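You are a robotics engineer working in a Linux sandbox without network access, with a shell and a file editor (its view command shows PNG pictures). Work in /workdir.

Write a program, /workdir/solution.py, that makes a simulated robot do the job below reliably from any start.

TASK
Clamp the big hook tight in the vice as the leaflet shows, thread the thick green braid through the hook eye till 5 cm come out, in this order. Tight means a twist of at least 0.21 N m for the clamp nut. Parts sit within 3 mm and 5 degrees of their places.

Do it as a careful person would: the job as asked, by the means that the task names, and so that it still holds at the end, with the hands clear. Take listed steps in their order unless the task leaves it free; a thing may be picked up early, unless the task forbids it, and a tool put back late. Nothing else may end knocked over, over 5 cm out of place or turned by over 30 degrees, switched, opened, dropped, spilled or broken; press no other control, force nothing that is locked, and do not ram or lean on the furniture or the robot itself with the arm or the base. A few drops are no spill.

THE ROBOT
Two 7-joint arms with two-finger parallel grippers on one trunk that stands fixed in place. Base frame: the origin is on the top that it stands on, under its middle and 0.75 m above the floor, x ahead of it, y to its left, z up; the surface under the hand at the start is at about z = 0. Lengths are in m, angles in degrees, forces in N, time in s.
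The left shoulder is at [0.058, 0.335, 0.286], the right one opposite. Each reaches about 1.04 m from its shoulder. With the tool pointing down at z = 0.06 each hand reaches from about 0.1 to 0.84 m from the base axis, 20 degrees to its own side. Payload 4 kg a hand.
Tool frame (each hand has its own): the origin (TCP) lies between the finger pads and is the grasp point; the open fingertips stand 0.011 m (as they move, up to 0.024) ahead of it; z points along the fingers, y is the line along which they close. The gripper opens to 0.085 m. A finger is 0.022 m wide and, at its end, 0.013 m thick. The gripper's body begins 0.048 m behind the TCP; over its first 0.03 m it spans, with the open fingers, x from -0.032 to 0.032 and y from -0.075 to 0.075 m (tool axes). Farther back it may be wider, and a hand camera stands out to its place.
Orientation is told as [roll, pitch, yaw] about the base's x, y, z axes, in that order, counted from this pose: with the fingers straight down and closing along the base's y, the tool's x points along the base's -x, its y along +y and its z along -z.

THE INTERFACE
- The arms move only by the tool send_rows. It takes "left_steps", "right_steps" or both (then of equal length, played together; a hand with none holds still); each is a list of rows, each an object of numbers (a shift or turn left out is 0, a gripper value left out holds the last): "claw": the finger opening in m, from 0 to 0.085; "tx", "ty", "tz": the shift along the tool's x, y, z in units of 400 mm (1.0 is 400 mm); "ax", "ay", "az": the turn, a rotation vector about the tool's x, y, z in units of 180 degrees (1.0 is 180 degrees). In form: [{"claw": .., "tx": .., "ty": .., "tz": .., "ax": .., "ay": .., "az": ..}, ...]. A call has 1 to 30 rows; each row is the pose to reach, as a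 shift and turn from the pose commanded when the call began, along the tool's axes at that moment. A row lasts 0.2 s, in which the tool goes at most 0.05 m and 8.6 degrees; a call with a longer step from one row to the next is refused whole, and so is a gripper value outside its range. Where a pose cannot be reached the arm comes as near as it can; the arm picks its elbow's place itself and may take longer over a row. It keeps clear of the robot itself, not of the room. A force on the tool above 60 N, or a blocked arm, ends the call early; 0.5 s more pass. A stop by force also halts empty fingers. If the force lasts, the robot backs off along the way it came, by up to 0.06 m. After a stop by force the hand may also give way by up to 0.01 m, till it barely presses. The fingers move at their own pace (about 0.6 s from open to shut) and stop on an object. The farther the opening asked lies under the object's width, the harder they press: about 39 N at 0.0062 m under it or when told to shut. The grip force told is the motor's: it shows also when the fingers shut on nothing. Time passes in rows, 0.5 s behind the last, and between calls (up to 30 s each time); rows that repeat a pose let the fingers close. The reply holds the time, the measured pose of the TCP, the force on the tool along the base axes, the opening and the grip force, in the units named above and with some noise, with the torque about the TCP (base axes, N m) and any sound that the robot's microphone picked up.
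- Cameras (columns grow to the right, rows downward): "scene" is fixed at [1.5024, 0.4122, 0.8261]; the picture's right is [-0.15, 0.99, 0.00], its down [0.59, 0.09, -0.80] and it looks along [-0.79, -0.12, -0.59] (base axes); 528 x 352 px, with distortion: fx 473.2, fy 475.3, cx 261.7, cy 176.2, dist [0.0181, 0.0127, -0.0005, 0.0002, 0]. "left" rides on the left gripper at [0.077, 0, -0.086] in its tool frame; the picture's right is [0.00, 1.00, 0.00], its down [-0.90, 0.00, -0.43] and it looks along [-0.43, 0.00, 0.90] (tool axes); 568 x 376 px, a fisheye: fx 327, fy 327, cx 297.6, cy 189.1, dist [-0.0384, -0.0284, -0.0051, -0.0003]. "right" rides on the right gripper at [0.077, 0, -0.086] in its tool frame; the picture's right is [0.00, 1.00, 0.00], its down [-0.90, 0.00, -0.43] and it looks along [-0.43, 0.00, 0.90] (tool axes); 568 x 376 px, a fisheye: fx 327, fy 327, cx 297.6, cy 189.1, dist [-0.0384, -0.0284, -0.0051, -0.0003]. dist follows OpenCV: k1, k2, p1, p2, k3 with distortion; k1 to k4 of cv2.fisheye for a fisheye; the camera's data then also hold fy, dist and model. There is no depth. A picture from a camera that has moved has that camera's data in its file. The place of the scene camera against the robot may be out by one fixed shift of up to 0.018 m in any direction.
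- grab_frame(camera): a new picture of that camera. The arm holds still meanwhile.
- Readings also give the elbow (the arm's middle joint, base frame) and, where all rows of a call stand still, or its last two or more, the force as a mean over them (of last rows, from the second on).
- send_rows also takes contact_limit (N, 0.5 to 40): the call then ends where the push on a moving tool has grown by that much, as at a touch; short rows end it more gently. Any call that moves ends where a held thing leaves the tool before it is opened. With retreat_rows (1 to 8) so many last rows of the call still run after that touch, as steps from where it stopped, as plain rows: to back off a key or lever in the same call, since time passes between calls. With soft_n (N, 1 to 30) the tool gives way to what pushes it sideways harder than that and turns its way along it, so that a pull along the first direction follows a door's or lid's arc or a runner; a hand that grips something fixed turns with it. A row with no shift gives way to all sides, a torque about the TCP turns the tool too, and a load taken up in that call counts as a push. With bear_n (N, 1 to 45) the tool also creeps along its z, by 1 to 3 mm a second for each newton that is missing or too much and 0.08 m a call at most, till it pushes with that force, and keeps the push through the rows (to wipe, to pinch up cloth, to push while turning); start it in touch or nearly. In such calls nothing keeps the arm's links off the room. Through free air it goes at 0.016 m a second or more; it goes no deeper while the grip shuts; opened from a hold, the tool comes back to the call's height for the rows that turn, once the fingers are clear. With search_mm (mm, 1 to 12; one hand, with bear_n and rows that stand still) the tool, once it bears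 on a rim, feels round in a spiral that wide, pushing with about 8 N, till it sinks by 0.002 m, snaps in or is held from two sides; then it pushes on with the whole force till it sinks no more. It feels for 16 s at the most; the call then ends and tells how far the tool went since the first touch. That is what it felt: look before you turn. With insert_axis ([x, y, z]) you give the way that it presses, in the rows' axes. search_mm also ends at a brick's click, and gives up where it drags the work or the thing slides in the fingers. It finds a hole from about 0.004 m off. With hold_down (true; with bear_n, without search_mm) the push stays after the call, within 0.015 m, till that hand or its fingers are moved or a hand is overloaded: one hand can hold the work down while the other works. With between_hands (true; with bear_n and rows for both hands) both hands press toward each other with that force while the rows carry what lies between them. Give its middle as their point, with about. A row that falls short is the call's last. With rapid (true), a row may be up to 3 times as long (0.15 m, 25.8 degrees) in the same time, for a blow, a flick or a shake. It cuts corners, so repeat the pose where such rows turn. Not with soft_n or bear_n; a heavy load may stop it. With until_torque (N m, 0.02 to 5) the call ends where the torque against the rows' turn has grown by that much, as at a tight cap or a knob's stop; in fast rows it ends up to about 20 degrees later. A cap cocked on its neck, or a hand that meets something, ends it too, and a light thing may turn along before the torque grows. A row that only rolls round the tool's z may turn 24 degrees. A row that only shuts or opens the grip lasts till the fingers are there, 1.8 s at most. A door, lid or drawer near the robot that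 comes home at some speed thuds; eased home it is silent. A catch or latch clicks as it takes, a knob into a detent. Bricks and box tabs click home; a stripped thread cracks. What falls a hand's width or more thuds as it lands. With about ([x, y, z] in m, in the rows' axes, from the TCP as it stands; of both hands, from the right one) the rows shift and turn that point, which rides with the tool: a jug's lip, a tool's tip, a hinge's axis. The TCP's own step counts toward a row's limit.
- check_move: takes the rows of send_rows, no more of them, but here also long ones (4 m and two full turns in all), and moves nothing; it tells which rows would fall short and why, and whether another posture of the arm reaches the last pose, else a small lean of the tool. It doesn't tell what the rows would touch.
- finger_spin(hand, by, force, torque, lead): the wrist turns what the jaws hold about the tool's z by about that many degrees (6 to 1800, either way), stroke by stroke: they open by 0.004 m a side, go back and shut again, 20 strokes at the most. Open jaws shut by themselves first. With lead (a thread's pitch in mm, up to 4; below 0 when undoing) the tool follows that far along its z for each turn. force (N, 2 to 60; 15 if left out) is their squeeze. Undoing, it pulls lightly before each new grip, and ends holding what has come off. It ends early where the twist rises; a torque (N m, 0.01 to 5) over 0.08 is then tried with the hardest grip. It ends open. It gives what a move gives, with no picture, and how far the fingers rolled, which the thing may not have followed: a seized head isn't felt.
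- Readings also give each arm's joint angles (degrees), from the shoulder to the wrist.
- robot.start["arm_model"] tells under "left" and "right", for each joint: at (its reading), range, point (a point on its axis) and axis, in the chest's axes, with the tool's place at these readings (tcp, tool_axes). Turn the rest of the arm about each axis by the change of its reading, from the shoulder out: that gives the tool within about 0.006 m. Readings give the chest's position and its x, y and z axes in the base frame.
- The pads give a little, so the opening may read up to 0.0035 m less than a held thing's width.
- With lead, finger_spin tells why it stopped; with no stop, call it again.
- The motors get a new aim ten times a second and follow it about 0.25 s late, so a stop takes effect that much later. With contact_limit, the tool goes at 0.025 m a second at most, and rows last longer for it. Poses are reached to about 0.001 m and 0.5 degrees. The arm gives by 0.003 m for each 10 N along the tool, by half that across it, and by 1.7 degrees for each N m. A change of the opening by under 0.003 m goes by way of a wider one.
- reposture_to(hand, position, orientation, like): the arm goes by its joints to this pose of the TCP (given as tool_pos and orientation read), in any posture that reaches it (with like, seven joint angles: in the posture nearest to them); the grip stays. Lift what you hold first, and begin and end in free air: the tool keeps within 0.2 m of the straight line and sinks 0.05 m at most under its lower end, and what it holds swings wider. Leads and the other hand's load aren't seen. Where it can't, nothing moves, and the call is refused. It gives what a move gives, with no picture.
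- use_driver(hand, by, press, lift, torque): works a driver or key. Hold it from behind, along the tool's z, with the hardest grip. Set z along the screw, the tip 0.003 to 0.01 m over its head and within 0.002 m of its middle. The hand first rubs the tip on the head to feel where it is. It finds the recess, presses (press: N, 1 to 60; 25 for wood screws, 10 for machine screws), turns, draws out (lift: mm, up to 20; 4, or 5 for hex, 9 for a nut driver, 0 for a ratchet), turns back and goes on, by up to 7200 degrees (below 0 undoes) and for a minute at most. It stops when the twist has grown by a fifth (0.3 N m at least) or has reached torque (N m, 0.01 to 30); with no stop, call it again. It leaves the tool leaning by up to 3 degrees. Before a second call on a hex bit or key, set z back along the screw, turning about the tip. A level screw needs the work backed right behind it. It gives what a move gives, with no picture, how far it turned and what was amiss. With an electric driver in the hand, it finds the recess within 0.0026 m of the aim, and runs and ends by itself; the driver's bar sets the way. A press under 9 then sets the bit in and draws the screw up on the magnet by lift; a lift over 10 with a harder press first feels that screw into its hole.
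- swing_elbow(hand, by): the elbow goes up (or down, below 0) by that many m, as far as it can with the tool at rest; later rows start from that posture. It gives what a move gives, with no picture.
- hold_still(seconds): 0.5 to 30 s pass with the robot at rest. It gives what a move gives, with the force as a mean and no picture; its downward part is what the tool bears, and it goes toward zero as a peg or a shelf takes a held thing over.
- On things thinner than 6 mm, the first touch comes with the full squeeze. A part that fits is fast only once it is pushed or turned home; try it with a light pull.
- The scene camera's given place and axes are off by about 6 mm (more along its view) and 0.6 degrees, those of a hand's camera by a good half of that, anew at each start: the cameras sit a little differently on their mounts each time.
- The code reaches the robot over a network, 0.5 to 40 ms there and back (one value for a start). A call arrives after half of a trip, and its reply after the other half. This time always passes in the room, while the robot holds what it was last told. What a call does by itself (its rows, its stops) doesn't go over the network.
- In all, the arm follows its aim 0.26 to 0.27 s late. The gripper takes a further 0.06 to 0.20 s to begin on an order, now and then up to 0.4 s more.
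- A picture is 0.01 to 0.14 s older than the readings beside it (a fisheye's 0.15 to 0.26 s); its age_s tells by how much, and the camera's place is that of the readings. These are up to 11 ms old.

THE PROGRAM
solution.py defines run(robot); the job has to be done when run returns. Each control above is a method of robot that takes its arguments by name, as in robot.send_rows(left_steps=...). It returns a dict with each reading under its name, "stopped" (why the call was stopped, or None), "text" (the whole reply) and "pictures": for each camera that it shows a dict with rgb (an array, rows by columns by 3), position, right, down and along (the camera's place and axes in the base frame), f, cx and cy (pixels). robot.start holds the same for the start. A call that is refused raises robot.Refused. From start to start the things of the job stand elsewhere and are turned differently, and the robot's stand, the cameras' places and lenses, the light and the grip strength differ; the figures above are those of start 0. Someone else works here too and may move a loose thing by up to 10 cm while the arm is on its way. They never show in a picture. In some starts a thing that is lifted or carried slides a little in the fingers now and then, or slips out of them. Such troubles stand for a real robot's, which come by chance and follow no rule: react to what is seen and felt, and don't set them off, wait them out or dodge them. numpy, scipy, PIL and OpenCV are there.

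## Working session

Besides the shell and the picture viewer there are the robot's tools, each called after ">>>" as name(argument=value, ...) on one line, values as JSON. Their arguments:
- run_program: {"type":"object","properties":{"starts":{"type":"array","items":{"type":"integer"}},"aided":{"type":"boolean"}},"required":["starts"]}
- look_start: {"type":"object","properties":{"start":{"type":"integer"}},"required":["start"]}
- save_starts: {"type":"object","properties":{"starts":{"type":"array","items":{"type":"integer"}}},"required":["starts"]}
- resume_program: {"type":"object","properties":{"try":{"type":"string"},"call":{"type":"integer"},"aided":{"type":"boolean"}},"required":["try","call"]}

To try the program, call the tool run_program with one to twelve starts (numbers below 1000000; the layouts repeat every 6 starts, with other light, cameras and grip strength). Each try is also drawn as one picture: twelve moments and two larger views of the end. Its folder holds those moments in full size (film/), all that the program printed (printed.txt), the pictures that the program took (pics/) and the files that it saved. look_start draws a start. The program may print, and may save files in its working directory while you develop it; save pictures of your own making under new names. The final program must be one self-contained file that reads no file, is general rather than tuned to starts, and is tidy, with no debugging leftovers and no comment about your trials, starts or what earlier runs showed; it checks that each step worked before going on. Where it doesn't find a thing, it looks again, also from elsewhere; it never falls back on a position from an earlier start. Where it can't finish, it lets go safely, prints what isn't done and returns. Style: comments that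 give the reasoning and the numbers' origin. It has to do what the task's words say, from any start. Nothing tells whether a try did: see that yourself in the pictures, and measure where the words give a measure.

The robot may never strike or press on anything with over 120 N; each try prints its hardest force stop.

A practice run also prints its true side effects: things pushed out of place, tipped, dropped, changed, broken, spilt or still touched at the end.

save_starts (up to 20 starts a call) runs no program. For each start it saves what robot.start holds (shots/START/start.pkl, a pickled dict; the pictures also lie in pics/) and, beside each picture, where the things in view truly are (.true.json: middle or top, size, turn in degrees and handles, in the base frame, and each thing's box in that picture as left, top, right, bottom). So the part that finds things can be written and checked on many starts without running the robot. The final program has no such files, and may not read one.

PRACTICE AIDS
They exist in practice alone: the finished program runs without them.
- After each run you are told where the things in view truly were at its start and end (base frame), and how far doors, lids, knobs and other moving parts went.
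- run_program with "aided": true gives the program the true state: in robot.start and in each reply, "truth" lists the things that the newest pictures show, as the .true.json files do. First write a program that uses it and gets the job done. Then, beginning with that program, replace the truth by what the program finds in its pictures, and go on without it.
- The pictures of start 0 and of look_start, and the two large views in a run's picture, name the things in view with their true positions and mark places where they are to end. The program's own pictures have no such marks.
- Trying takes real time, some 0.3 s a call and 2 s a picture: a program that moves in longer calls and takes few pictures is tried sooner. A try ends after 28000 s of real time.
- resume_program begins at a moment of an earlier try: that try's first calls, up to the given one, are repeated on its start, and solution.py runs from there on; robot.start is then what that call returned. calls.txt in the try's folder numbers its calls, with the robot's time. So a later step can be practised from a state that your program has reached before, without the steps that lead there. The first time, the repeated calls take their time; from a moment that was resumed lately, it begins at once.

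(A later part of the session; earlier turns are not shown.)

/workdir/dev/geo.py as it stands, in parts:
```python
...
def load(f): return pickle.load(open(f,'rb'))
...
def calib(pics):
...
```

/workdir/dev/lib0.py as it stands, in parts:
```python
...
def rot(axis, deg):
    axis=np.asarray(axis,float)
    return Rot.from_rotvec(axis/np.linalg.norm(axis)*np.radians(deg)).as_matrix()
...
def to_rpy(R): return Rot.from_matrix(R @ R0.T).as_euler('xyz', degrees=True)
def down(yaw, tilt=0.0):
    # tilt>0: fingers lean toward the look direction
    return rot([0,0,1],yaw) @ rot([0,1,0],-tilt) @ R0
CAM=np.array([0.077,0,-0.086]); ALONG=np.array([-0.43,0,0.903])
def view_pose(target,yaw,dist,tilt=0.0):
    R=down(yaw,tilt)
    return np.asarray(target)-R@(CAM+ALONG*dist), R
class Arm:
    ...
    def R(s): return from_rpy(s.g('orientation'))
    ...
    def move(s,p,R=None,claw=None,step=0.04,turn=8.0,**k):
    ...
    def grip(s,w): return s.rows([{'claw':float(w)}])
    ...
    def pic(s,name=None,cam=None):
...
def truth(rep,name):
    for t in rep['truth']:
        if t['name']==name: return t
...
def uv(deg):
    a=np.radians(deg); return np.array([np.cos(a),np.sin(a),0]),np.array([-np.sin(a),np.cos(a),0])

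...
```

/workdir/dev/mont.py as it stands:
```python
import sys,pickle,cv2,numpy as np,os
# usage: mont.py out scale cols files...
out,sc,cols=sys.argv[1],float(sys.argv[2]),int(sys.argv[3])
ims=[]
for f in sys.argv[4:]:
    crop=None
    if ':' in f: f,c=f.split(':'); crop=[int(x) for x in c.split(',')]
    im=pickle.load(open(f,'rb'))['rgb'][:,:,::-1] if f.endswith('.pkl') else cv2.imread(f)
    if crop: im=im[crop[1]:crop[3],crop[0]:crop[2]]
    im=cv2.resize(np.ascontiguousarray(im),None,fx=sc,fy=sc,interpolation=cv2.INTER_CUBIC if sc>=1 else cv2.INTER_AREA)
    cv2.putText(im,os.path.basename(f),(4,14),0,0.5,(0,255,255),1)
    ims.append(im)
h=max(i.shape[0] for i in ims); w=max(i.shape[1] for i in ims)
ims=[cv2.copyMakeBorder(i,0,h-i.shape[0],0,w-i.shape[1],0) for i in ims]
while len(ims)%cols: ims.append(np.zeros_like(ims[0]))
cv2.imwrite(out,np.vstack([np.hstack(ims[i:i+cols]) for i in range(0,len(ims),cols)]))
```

View /workdir/v/a.png

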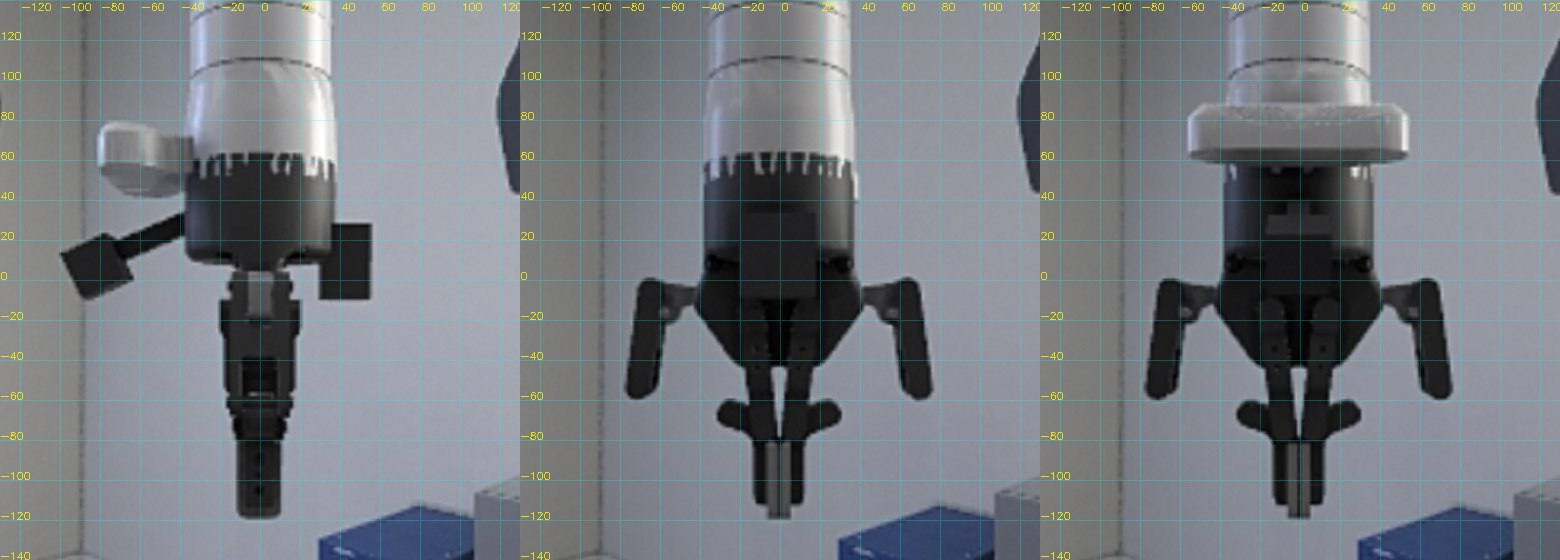

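```bash
cd /workdir; cat > dev/clear.py <<'E'
import sys; sys.path.insert(0,'dev')
from lib0 import *
from scipy.spatial import cKDTree
def box(x,y,z,s=4):
    g=np.meshgrid(*[np.linspace(a,b,max(2,int((b-a)/s)+1)) for a,b in (x,y,z)],indexing='ij'); P=np.stack(g,-1).reshape(-1,3)
    on=np.zeros(len(P),bool)
    for i,(a,b) in enumerate((x,y,z)): on|=(P[:,i]==a)|(P[:,i]==b)
    return P[on]/1000
def cyl(r,z,s=5):
    a=np.linspace(0,2*np.pi,int(6.28*r/s)); return np.array([[r*np.cos(t),r*np.sin(t),h] for t in a for h in np.arange(z[0],z[1]+.1,s)])/1000
def hand(w=0):
    return np.vstack([box((-16,16),(-31-w/2,31+w/2),(-35,-18)),box((-20,20),(-42,42),(-105,-50)),box((-12,12),(58,78),(-97,-35)),box((-12,12),(-78,-58),(-97,-35)),cyl(40,(-320,-103)),box((-57,-30),(-18,18),(-124,-85)),box((63,100),(-16,16),(-119,-85)),box((35,82),(-48,48),(-174,-137))])
u,v=uv(45); E=np.array([0.5378,0.1932,0.078]); stud=np.array([0.495,0.177,0])-0.0353*u
B=np.array([u,v,Z]).T
vice=np.vstack([stud+box((-30,41),(-29,29),(12,84))@B.T,stud+cyl(24,(80,92),3),stud+cyl(16,(92,111),3),np.array([0.495,0.177,0])+box((-75,75),(-48,48),(0,12))@B.T, stud+box((-150,200),(-250,0),(-1,0),8)@B.T])
VT=cKDTree(vice)
def reach(side,p,R):
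    w=p-R[:,2]*0.3095; return np.linalg.norm(w-[0.058,0.335*(1 if side=='left' else -1),0.286])
def pose(RL,RR):
    pl=E+0.005*v-RL@[0.011,0,0.016]; pr=E-0.004*v-RR@[-0.011,0,0.024]
    A=pl+hand()@RL.T; Bq=pr+hand(14)@RR.T
    return dict(hh=cKDTree(A).query(Bq)[0].min(),lv=VT.query(A)[0].min(),rv=VT.query(Bq)[0].min(),lr=reach('left',pl,RL),rr=reach('right',pr,RR))
if __name__=='__main__':
    f=lambda d:{k:int(x*1000) for k,x in d.items()}
    print('old',f(pose(rot(v,20)@down(-225,15),rot(v,-20)@rot(u,45)@down(-225))))
    for rr,rt,ry in [(-20,45,0),(-20,55,0),(-10,50,0),(0,55,-15),(-10,55,-10),(0,60,-20),(-20,60,-10),(-30,55,0),(0,50,-10)]:
        RR=rot(Z,ry)@rot(v,rr)@rot(u,rt)@down(-225)
        for lr,lt in [(0,15),(0,25),(-10,15),(10,20)]:
            print((rr,rt,ry),(lr,lt),f(pose(rot(v,lr)@down(-225,lt),RR)),'yaw+-30',[f(pose(rot(Z,y)@rot(v,lr)@down(-225,lt),RR))['hh'] for y in (-30,30)])
E
python dev/clear.py; python dev/mont.py v/a.png 0.8 3 runs/004_start0/{h0,h3,h4,h5,h7,d0,d3,d6,n0,n3,n5,n7}.pkl
```

```text
old {'hh': 0, 'lv': 38, 'rv': 23, 'lr': 622, 'rr': 669}
(-20, 45, 0) (0, 15) {'hh': 0, 'lv': 19, 'rv': 23, 'lr': 572, 'rr': 669} yaw+-30 [0, 0]
(-20, 45, 0) (0, 25) {'hh': 0, 'lv': 21, 'rv': 23, 'lr': 617, 'rr': 669} yaw+-30 [0, 0]
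(-20, 45, 0) (-10, 15) {'hh': 0, 'lv': 6, 'rv': 23, 'lr': 550, 'rr': 669} yaw+-30 [0, 0]
(-20, 45, 0) (10, 20) {'hh': 0, 'lv': 31, 'rv': 23, 'lr': 617, 'rr': 669} yaw+-30 [0, 0]
(-20, 55, 0) (0, 15) {'hh': 0, 'lv': 19, 'rv': 26, 'lr': 572, 'rr': 697} yaw+-30 [0, 0]
(-20, 55, 0) (0, 25) {'hh': 0, 'lv': 21, 'rv': 26, 'lr': 617, 'rr': 697} yaw+-30 [0, 0]
(-20, 55, 0) (-10, 15) {'hh': 0, 'lv': 6, 'rv': 26, 'lr': 550, 'rr': 697} yaw+-30 [0, 0]
(-20, 55, 0) (10, 20) {'hh': 0, 'lv': 31, 'rv': 26, 'lr': 617, 'rr': 697} yaw+-30 [0, 0]
(-10, 50, 0) (0, 15) {'hh': 0, 'lv': 19, 'rv': 28, 'lr': 572, 'rr': 715} yaw+-30 [0, 0]
(-10, 50, 0) (0, 25) {'hh': 0, 'lv': 21, 'rv': 28, 'lr': 617, 'rr': 715} yaw+-30 [0, 0]
(-10, 50, 0) (-10, 15) {'hh': 1, 'lv': 6, 'rv': 28, 'lr': 550, 'rr': 715} yaw+-30 [0, 0]
(-10, 50, 0) (10, 20) {'hh': 0, 'lv': 31, 'rv': 28, 'lr': 617, 'rr': 715} yaw+-30 [0, 0]
(0, 55, -15) (0, 15) {'hh': 0, 'lv': 19, 'rv': 24, 'lr': 572, 'rr': 684} yaw+-30 [0, 3]
(0, 55, -15) (0, 25) {'hh': 0, 'lv': 21, 'rv': 24, 'lr': 617, 'rr': 684} yaw+-30 [0, 0]
(0, 55, -15) (-10, 15) {'hh': 0, 'lv': 6, 'rv': 24, 'lr': 550, 'rr': 684} yaw+-30 [1, 0]
(0, 55, -15) (10, 20) {'hh': 0, 'lv': 31, 'rv': 24, 'lr': 617, 'rr': 684} yaw+-30 [0, 6]
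(-10, 55, -10) (0, 15) {'hh': 0, 'lv': 19, 'rv': 23, 'lr': 572, 'rr': 677} yaw+-30 [0, 1]
(-10, 55, -10) (0, 25) {'hh': 0, 'lv': 21, 'rv': 23, 'lr': 617, 'rr': 677} yaw+-30 [0, 0]
(-10, 55, -10) (-10, 15) {'hh': 0, 'lv': 6, 'rv': 23, 'lr': 550, 'rr': 677} yaw+-30 [0, 1]
(-10, 55, -10) (10, 20) {'hh': 0, 'lv': 31, 'rv': 23, 'lr': 617, 'rr': 677} yaw+-30 [0, 0]
(0, 60, -20) (0, 15) {'hh': 0, 'lv': 19, 'rv': 20, 'lr': 572, 'rr': 661} yaw+-30 [1, 3]
(0, 60, -20) (0, 25) {'hh': 0, 'lv': 21, 'rv': 20, 'lr': 617, 'rr': 661} yaw+-30 [0, 0]
(0, 60, -20) (-10, 15) {'hh': 0, 'lv': 6, 'rv': 20, 'lr': 550, 'rr': 661} yaw+-30 [0, 0]
(0, 60, -20) (10, 20) {'hh': 0, 'lv': 31, 'rv': 20, 'lr': 617, 'rr': 661} yaw+-30 [0, 12]
(-20, 60, -10) (0, 15) {'hh': 0, 'lv': 19, 'rv': 20, 'lr': 572, 'rr': 660} yaw+-30 [0, 2]
(-20, 60, -10) (0, 25) {'hh': 0, 'lv': 21, 'rv': 20, 'lr': 617, 'rr': 660} yaw+-30 [0, 0]
(-20, 60, -10) (-10, 15) {'hh': 0, 'lv': 6, 'rv': 20, 'lr': 550, 'rr': 660} yaw+-30 [0, 0]
(-20, 60, -10) (10, 20) {'hh': 0, 'lv': 31, 'rv': 20, 'lr': 617, 'rr': 660} yaw+-30 [0, 5]
(-30, 55, 0) (0, 15) {'hh': 0, 'lv': 19, 'rv': 25, 'lr': 572, 'rr': 671} yaw+-30 [0, 0]
(-30, 55, 0) (0, 25) {'hh': 0, 'lv': 21, 'rv': 25, 'lr': 617, 'rr': 671} yaw+-30 [0, 0]
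(-30, 55, 0) (-10, 15) {'hh': 0, 'lv': 6, 'rv': 25, 'lr': 550, 'rr': 671} yaw+-30 [0, 0]
(-30, 55, 0) (10, 20) {'hh': 0, 'lv': 31, 'rv': 25, 'lr': 617, 'rr': 671} yaw+-30 [0, 0]
(0, 50, -10) (0, 15) {'hh': 0, 'lv': 19, 'rv': 27, 'lr': 572, 'rr': 705} yaw+-30 [0, 1]
(0, 50, -10) (0, 25) {'hh': 0, 'lv': 21, 'rv': 27, 'lr': 617, 'rr': 705} yaw+-30 [0, 0]
(0, 50, -10) (-10, 15) {'hh': 0, 'lv': 6, 'rv': 27, 'lr': 550, 'rr': 705} yaw+-30 [0, 0]
(0, 50, -10) (10, 20) {'hh': 0, 'lv': 31, 'rv': 27, 'lr': 617, 'rr': 705} yaw+-30 [0, 0]
```

View /workdir/v/a.png

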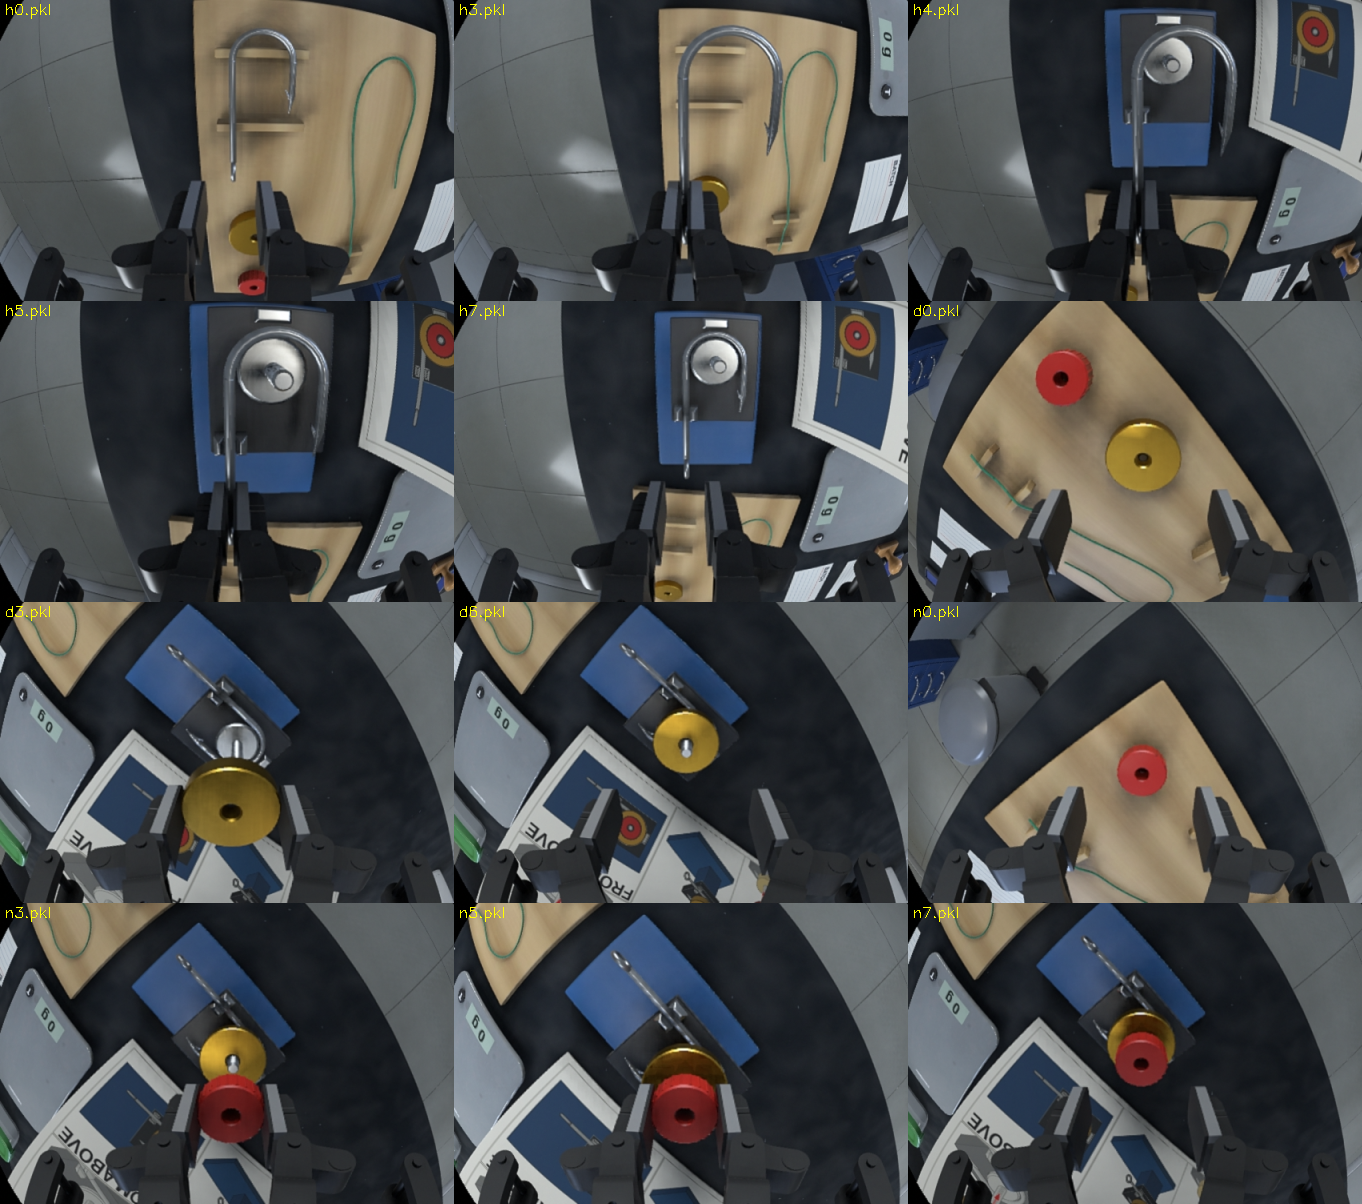

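```bash
cd /workdir; sed -i 's/for lr,lt in \[(0,15),(0,25),(-10,15),(10,20)\]/for lr,lt in [(0,-15),(10,-15),(10,-25),(15,0)]/; s/\[(-20,45,0),(-20,55,0),(-10,50,0),(0,55,-15),(-10,55,-10),(0,60,-20),(-20,60,-10),(-30,55,0),(0,50,-10)\]/[(-20,45,0),(-20,55,0),(0,55,-15),(-10,55,-10),(0,60,-20),(-20,60,-10)]/' dev/clear.py; python dev/clear.py
```

```text
old {'hh': 0, 'lv': 38, 'rv': 23, 'lr': 622, 'rr': 669}
(-20, 45, 0) (0, -15) {'hh': 8, 'lv': 12, 'rv': 23, 'lr': 428, 'rr': 669} yaw+-30 [6, 24]
(-20, 45, 0) (10, -15) {'hh': 27, 'lv': 25, 'rv': 23, 'lr': 459, 'rr': 669} yaw+-30 [6, 28]
(-20, 45, 0) (10, -25) {'hh': 37, 'lv': 20, 'rv': 23, 'lr': 414, 'rr': 669} yaw+-30 [27, 33]
(-20, 45, 0) (15, 0) {'hh': 0, 'lv': 35, 'rv': 23, 'lr': 543, 'rr': 669} yaw+-30 [0, 11]
(-20, 55, 0) (0, -15) {'hh': 23, 'lv': 12, 'rv': 26, 'lr': 428, 'rr': 697} yaw+-30 [23, 31]
(-20, 55, 0) (10, -15) {'hh': 33, 'lv': 25, 'rv': 26, 'lr': 459, 'rr': 697} yaw+-30 [21, 35]
(-20, 55, 0) (10, -25) {'hh': 50, 'lv': 20, 'rv': 26, 'lr': 414, 'rr': 697} yaw+-30 [34, 40]
(-20, 55, 0) (15, 0) {'hh': 13, 'lv': 35, 'rv': 26, 'lr': 543, 'rr': 697} yaw+-30 [0, 27]
(0, 55, -15) (0, -15) {'hh': 22, 'lv': 12, 'rv': 24, 'lr': 428, 'rr': 684} yaw+-30 [22, 17]
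(0, 55, -15) (10, -15) {'hh': 26, 'lv': 25, 'rv': 24, 'lr': 459, 'rr': 684} yaw+-30 [15, 27]
(0, 55, -15) (10, -25) {'hh': 44, 'lv': 20, 'rv': 24, 'lr': 414, 'rr': 684} yaw+-30 [35, 31]
(0, 55, -15) (15, 0) {'hh': 9, 'lv': 35, 'rv': 24, 'lr': 543, 'rr': 684} yaw+-30 [0, 25]
(-10, 55, -10) (0, -15) {'hh': 21, 'lv': 12, 'rv': 23, 'lr': 428, 'rr': 677} yaw+-30 [22, 25]
(-10, 55, -10) (10, -15) {'hh': 27, 'lv': 25, 'rv': 23, 'lr': 459, 'rr': 677} yaw+-30 [16, 31]
(-10, 55, -10) (10, -25) {'hh': 46, 'lv': 20, 'rv': 23, 'lr': 414, 'rr': 677} yaw+-30 [37, 34]
(-10, 55, -10) (15, 0) {'hh': 21, 'lv': 35, 'rv': 23, 'lr': 543, 'rr': 677} yaw+-30 [1, 27]
(0, 60, -20) (0, -15) {'hh': 31, 'lv': 12, 'rv': 20, 'lr': 428, 'rr': 661} yaw+-30 [31, 20]
(0, 60, -20) (10, -15) {'hh': 37, 'lv': 25, 'rv': 20, 'lr': 459, 'rr': 661} yaw+-30 [26, 29]
(0, 60, -20) (10, -25) {'hh': 44, 'lv': 20, 'rv': 20, 'lr': 414, 'rr': 661} yaw+-30 [45, 32]
(0, 60, -20) (15, 0) {'hh': 19, 'lv': 35, 'rv': 20, 'lr': 543, 'rr': 661} yaw+-30 [1, 27]
(-20, 60, -10) (0, -15) {'hh': 32, 'lv': 12, 'rv': 20, 'lr': 428, 'rr': 660} yaw+-30 [32, 30]
(-20, 60, -10) (10, -15) {'hh': 45, 'lv': 25, 'rv': 20, 'lr': 459, 'rr': 660} yaw+-30 [32, 35]
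(-20, 60, -10) (10, -25) {'hh': 51, 'lv': 20, 'rv': 20, 'lr': 414, 'rr': 660} yaw+-30 [41, 39]
(-20, 60, -10) (15, 0) {'hh': 23, 'lv': 35, 'rv': 20, 'lr': 543, 'rr': 660} yaw+-30 [2, 31]
```

```bash
cd /workdir; cat dev/e2.py; python - <<'E'
import sys; sys.path.insert(0,'dev')
from geo import *
from lib0 import to_rpy
import time
P=[load(f'runs/003_start0/vice{i:02d}.pkl') for i in range(12)]
for i,p in enumerate(P): print(i,p['p'],np.round(to_rpy(p['R'])))
for sub in (range(12),(0,2,4,6,8,10),(1,3,5,7,9,11),(0,1,2,3,4,5),(6,7,8,9,10,11)):
    t=time.time(); calib([P[i] for i in sub]); print(time.time()-t)
E
```

```text
def run(robot):
    st={'last':robot.start}; L=Arm(robot,'left',st); Rr=Arm(robot,'right',st)
    u=np.array([.7071,.7071,0]); v=np.array([-.7071,.7071,0]); z=np.array([0,0,1.])
    vice=np.array([0.495,0.177,0])
    Rr.move([0.4,-0.25,0.33],down(-60))
    print('--- accuracy')
    for k in range(3):
        L.rows([dict(tx=-0.05),dict(tx=-0.1)]); L.note(robot.hold_still(seconds=0.5),'still'); L.note(robot.hold_still(seconds=2),'still')
        L.rows([dict(tx=0.05),dict(tx=0.1)]); L.note(robot.hold_still(seconds=0.5),'still')
    for k in range(6):
        L.rows([dict(ty=0.0005/0.4)]*3)
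    for k in range(4):
        L.rows([dict(ty=0)]*3)
    print(st['last']['text'])
    head=vice-0.035*u+0.08*z
    L.move([0.55,0.3,0.28],down(-90))
    for i,(yaw,d,t) in enumerate([(-45,0.2,-10),(-45,0.24,0),(-90,0.2,0),(-135,0.19,0),(-135,0.19,-25),(-180,0.19,0),(-225,0.19,0),(-225,0.18,-25),(-225,0.19,15),(-270,0.19,0),(-315,0.19,0),(-315,0.18,35)]):
        p,R=view_pose(head,yaw,d,t); L.move(p,R); L.pic(f'vice{i:02d}')
    hook=np.array([0.658,0.279,0.023])
    L.move([0.6,0.3,0.25],down(-230))
    for i,(yaw,d,t) in enumerate([(-230,0.17,-25),(-230,0.17,0),(-140,0.17,-25),(-140,0.17,0),(-50,0.17,0),(-50,0.17,30)]):
        p,R=view_pose(hook,yaw,d,t); L.move(p,R); L.pic(f'hook{i}')
    p,R=view_pose([0.77,0.375,0.02],-50,0.17,10); L.move(p,R); L.pic('disc0')
    p,R=view_pose([0.77,0.375,0.02],-140,0.17,0); L.move(p,R); L.pic('disc1')
    p,R=view_pose([0.73,0.465,0.02],-140,0.17,0); L.move(p,R); L.pic('braid1')
    p,R=view_pose([0.73,0.465,0.02],-50,0.16,0); L.move(p,R); L.pic('braid0')
    p,R=view_pose([0.73,0.465,0.02],-50,0.18,30); L.move(p,R); L.pic('braid2')
    p,R=view_pose([0.68,0.37,0.02],-50,0.32,0); L.move(p,R); L.pic('board0')
0 [0.4757 0.1472 0.1771] [ -0.  10. -45.]
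1 [0.449  0.1693 0.2092] [  0.  -0. -45.]
2 [0.4722 0.1616 0.1747] [ -0.  -0. -90.]
3 [0.4739 0.1556 0.1655] [  -0.    0. -135.]
4 [0.4471 0.13   0.1607] [   0.   25. -135.]
5 [0.4744 0.1526 0.1643] [  0.   0. 180.]
6 [0.474  0.1489 0.1658] [  0.  -0. 135.]
7 [0.4481 0.1752 0.1497] [ -0.  25. 135.]
8 [0.4881 0.1327 0.1619] [  0. -15. 135.]
9 [0.4704 0.1476 0.1648] [ 0. -0. 90.]
10 [0.4673 0.1489 0.1655] [ 0. -0. 45.]
11 [0.439  0.1212 0.1419] [ -0. -35.  45.]
1915 4769 med 0.20699261539736696 cal mm [ 3.95 -0.93  2.63] deg [-0.215  0.008  0.236] sd [0.07 0.05 0.59 0.19 0.29 0.47]
9.957635879516602
520 1150 med 0.18693198531302216 cal mm [ 3.93 -1.06  6.35] deg [-0.239 -0.01   0.331] sd [0.12 0.07 1.94 0.34 0.53 1.23]
2.3537423610687256
279 907 med 0.2473133664187726 cal mm [ 4.09 -0.31  3.41] deg [-0.176 -0.094  0.506] sd [0.19 0.21 1.11 0.63 0.85 1.33]
2.4681873321533203
539 1164 med 0.20150877066234063 cal mm [ 3.83 -0.83  3.01] deg [-0.183  0.038  0.117] sd [0.13 0.17 1.02 0.65 0.61 0.98]
2.19948148727417
466 1133 med 0.17567846303737444 cal mm [ 4.27 -0.73  1.03] deg [-0.261 -0.052  0.31 ] sd [0.2  0.15 2.01 0.57 0.93 1.01]
1.9767718315124512
```

```bash
cd /workdir; df -h . | tail -1; cat runs/010_start0/pics/140_left.json; cat > dev/e10.py <<'E'
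def run(robot):
    st={'last':robot.start}; L=Arm(robot,'left',st); Rr=Arm(robot,'right',st)
    log=open('log.txt','w')
    def quiet(rep,tag=''):
        st['last']=rep
        print(tag,rep['clock'],*[rep[s+'_'+k] for s in('left','right') for k in('tool_pos','orientation','contact_force','width','grasp_force','joint angles')],rep['stopped'],'|',rep['text'][-60:] if 'sound' in rep['text'] or 'heard' in rep['text'] else '',file=log)
        if rep['stopped'] and 'touch' not in rep['stopped']: print(rep['clock'],rep['stopped'][:80])
        return rep
    L.note=quiet; Rr.note=quiet
    def T(n,rep=robot.start): return truth(rep,n)
    u,v=uv(45); stud=np.array([0.495,0.177,0])-0.0353*u; head=stud+0.08*Z
    Rr.move([0.4,-0.25,0.33],down(-60))
    L.move([0.55,0.42,0.34],down(-20)); p0=L.pic('o0')
    L.move([0.60,0.25,0.32],down(-110)); p1=L.pic('o1')
    V=[(-50,-20),(-95,0),(-135,-25),(-180,10),(-225,25),(-225,-10),(-275,25)]
    for i,(y,t) in enumerate(V): L.move(*view_pose(head,y,0.21,t)); L.pic(f'c{i}')
    L.move([0.6,0.4,0.3],down(-275))
    Rr.move([0.5,0.0,0.28],down(-60))
    for i,(y,t) in enumerate(V): Rr.move(*view_pose(head,y,0.21,t)); Rr.pic(f'k{i}')
    Rr.move([0.5,-0.15,0.28],down(-225))
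    def where(n,name):
        p=L.pic(name); t=T(n,p)
        if t is None: print(name,'unseen'); return
        print(name,np.round(L.R.T@(np.array(t['centre'])-L.p),4),t.get('yaw'),t.get('tilt'),L.g('width'),L.g('grasp_force'),file=log); return t
    L.move([0.62,0.33,0.22],down(-315)); hk=where('big hook','o2'); hu,hv=uv(hk['yaw']); bend=np.array(hk['centre'])-0.0325*hu+0.0005*hv
    g=bend+0.062*hu-0.0193*hv; g[2]=0.039; R=down(hk['yaw']-360)
    L.move(g+0.045*Z,R,claw=0.025); where('big hook','h0')
    L.move(g,R,step=0.015); L.fine(g,R,n=1); L.grip(0)
    L.move(g+0.04*Z,R,step=0.02); where('big hook','h1'); L.move(g+0.11*Z,R,step=0.02)
    R=down(45-360); g=stud+0.062*u-0.0193*v+(0.077+0.016)*Z
    L.move(g+0.05*Z,R,step=0.03); where('big hook','h2')
    L.move(g+0.015*Z,R,step=0.01); L.fine(g+0.015*Z,R,n=1); where('big hook','h3')
    L.move(g-0.004*Z,R,step=0.002,contact_limit=4); L.grip(0.02); L.move(g+0.05*Z,R,step=0.02); t=where('big hook','h4'); print('hook',t and t['centre'])
    for n,k,R,claw,zt,top,deep in (('clamp disc','d',down(-180),0.07,0.032,0.129,0.032),('clamp nut','n',down(-175,-9),0.055,0.0365,0.1335,0.02)):
        L.move([0.7,0.35,0.2],R,claw=claw); t=where(n,k+'f')
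        g=np.array(t['centre']); g[2]=zt-0.0235; g-=R[:,2]*0.0235
        L.move(g+0.045*Z,R); where(n,k+'0'); L.move(g,R,step=0.015); L.fine(g,R,n=1); L.grip(0)
        L.move(g+0.04*Z,R,step=0.02); where(n,k+'1'); L.move(g+0.13*Z,R,step=0.02)
        g=stud+(top-0.0235)*Z-R[:,2]*0.0235
        L.move(g+0.03*Z,R,step=0.03); where(n,k+'2'); L.move(g+0.004*Z,R,step=0.01); L.fine(g+0.004*Z,R,n=2); where(n,k+'3')
        L.move(g-deep*Z,R,step=0.003,contact_limit=4); z=L.p[2]
        L.grip(claw-0.005); L.move(g+0.04*Z,R,step=0.02); t=where(n,k+'4'); print(n,z,t and t['centre'])
    E=np.array([0.5378,0.1932,0.078])
    L.move(*view_pose(E,-225,0.18,25)); L.pic('e0'); L.move(*view_pose(E,-135,0.17,0)); L.pic('e1')
    R=down(hk['yaw']-180); L.move([0.68,0.42,0.2],R,claw=0.012); p=L.pic('bf')
    tip=np.array(max(T('thick green braid',p)['corners'],key=lambda c:c[0]))
    g=tip-0.035*hu; g[2]=0.0115+0.024
    L.move(g+0.04*Z,R); L.pic('b0'); L.move(g,R,step=0.015); L.fine(g,R,n=1); L.grip(0); L.pic('b1')
    L.move(g+0.11*Z,R,step=0.02); L.pic('b2')
    RL=rot(v,10)@down(-225,-20); exit_=np.array([0.011,0,0.016])
    L.move(E+0.05*v+0.05*Z-RL@exit_,RL,step=0.025); L.move(E+0.034*v+0.02*Z-RL@exit_,RL,step=0.02)
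    RR=rot(Z,-10)@rot(v,-20)@rot(u,60)@down(-225)
    RS=rot(Z,-40)@rot(u,45)@down(-225); p=E+0.02*v+0.02*Z-RS@(CAM+ALONG*0.22)
    Rr.move(p+0.03*Z-0.04*v,RS,claw=0.085); Rr.move(p,RS); L.pic('l0'); Rr.pic('r0')
    L.move(L.p-0.02*Z,RL,step=0.01); L.pic('l1'); p=Rr.pic('r1'); print(T('thick green braid',p)['corners'])
    Rr.move(E-0.06*v-RR@[-0.006,0,0.024],RR); Rr.pic('r2')
E
cat dev/lib0.py dev/e10.py > solution.py; python - <<'E'
import sys; sys.path.insert(0,'dev')
from clear import *
RS=rot(Z,-40)@rot(u,45)@down(-225); p=E+0.02*v+0.02*Z-RS@(CAM+ALONG*0.22)
print(p,RS@ALONG,VT.query(p+np.vstack([hand(85),box((-11,11),(-56,56),(-20,12))])@RS.T)[0].min(),reach('right',p,RS))
for y,t in [(-50,-20),(-95,0),(-135,-25),(-180,10),(-225,25),(-225,-10),(-275,25)]:
    p,R=view_pose(stud+0.08*Z,y,0.21,t); H=p+np.vstack([hand(85),box((-11,11),(-56,56),(-20,12))])@R.T
    c=H-[0.495,0.177,0]; m=(c@u<0.08)&(c[:,2]<0.28)
    print(y,t,p,VT.query(H)[0].min(),reach('right',p,R),((0.085+0.571*c[m,2]-c[m]@v)).min())
E
```

```text
/dev/vda        252G  1.7G   80G   2% /
{"position": [0.4089, 0.1083, 0.2095], "right": [-0.5791, 0.8152, 0.0069], "down": [0.7436, 0.5247, 0.4144], "along": [0.3342, 0.2451, -0.9101], "f": 327.0, "cx": 297.6, "cy": 189.1, "fy": 327.0, "dist": [-0.0384, -0.0284, -0.0051, -0.0003], "model": "fisheye", "age_s": 0.216}[0.53168558 0.1155849  0.16521757] [-0.08215068  0.93898656 -0.33446151] 0.04633021473017984 0.55363986677248
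-50 -20 [0.4847883  0.13446175 0.18192921] 0.05842741325626153 0.6561791224076653 0.18818272620706433
-95 0 [0.4711983  0.16528852 0.18363   ] 0.06163200514690896 0.6811198697956686 0.12448250226995433
-135 -25 [0.44759412 0.12959412 0.1795415 ] 0.05782600210190896 0.5069751592939049 0.11947218684025424
-180 10 [0.50113223 0.15203913 0.17974611] 0.05930997021848733 0.7235419680144558 0.15523251287949483
-225 25 [0.50953092 0.11254734 0.16829985] 0.05768085170209102 0.6697230288838327 0.21835267969278255
-225 -10 [0.46657627 0.15550199 0.18436515] 0.0606448123898545 0.6766958564259474 0.15662706212052935
-275 25 [0.4651715  0.09640183 0.16829985] 0.05772391145373847 0.5232593450726784 0.1608767035713788
```

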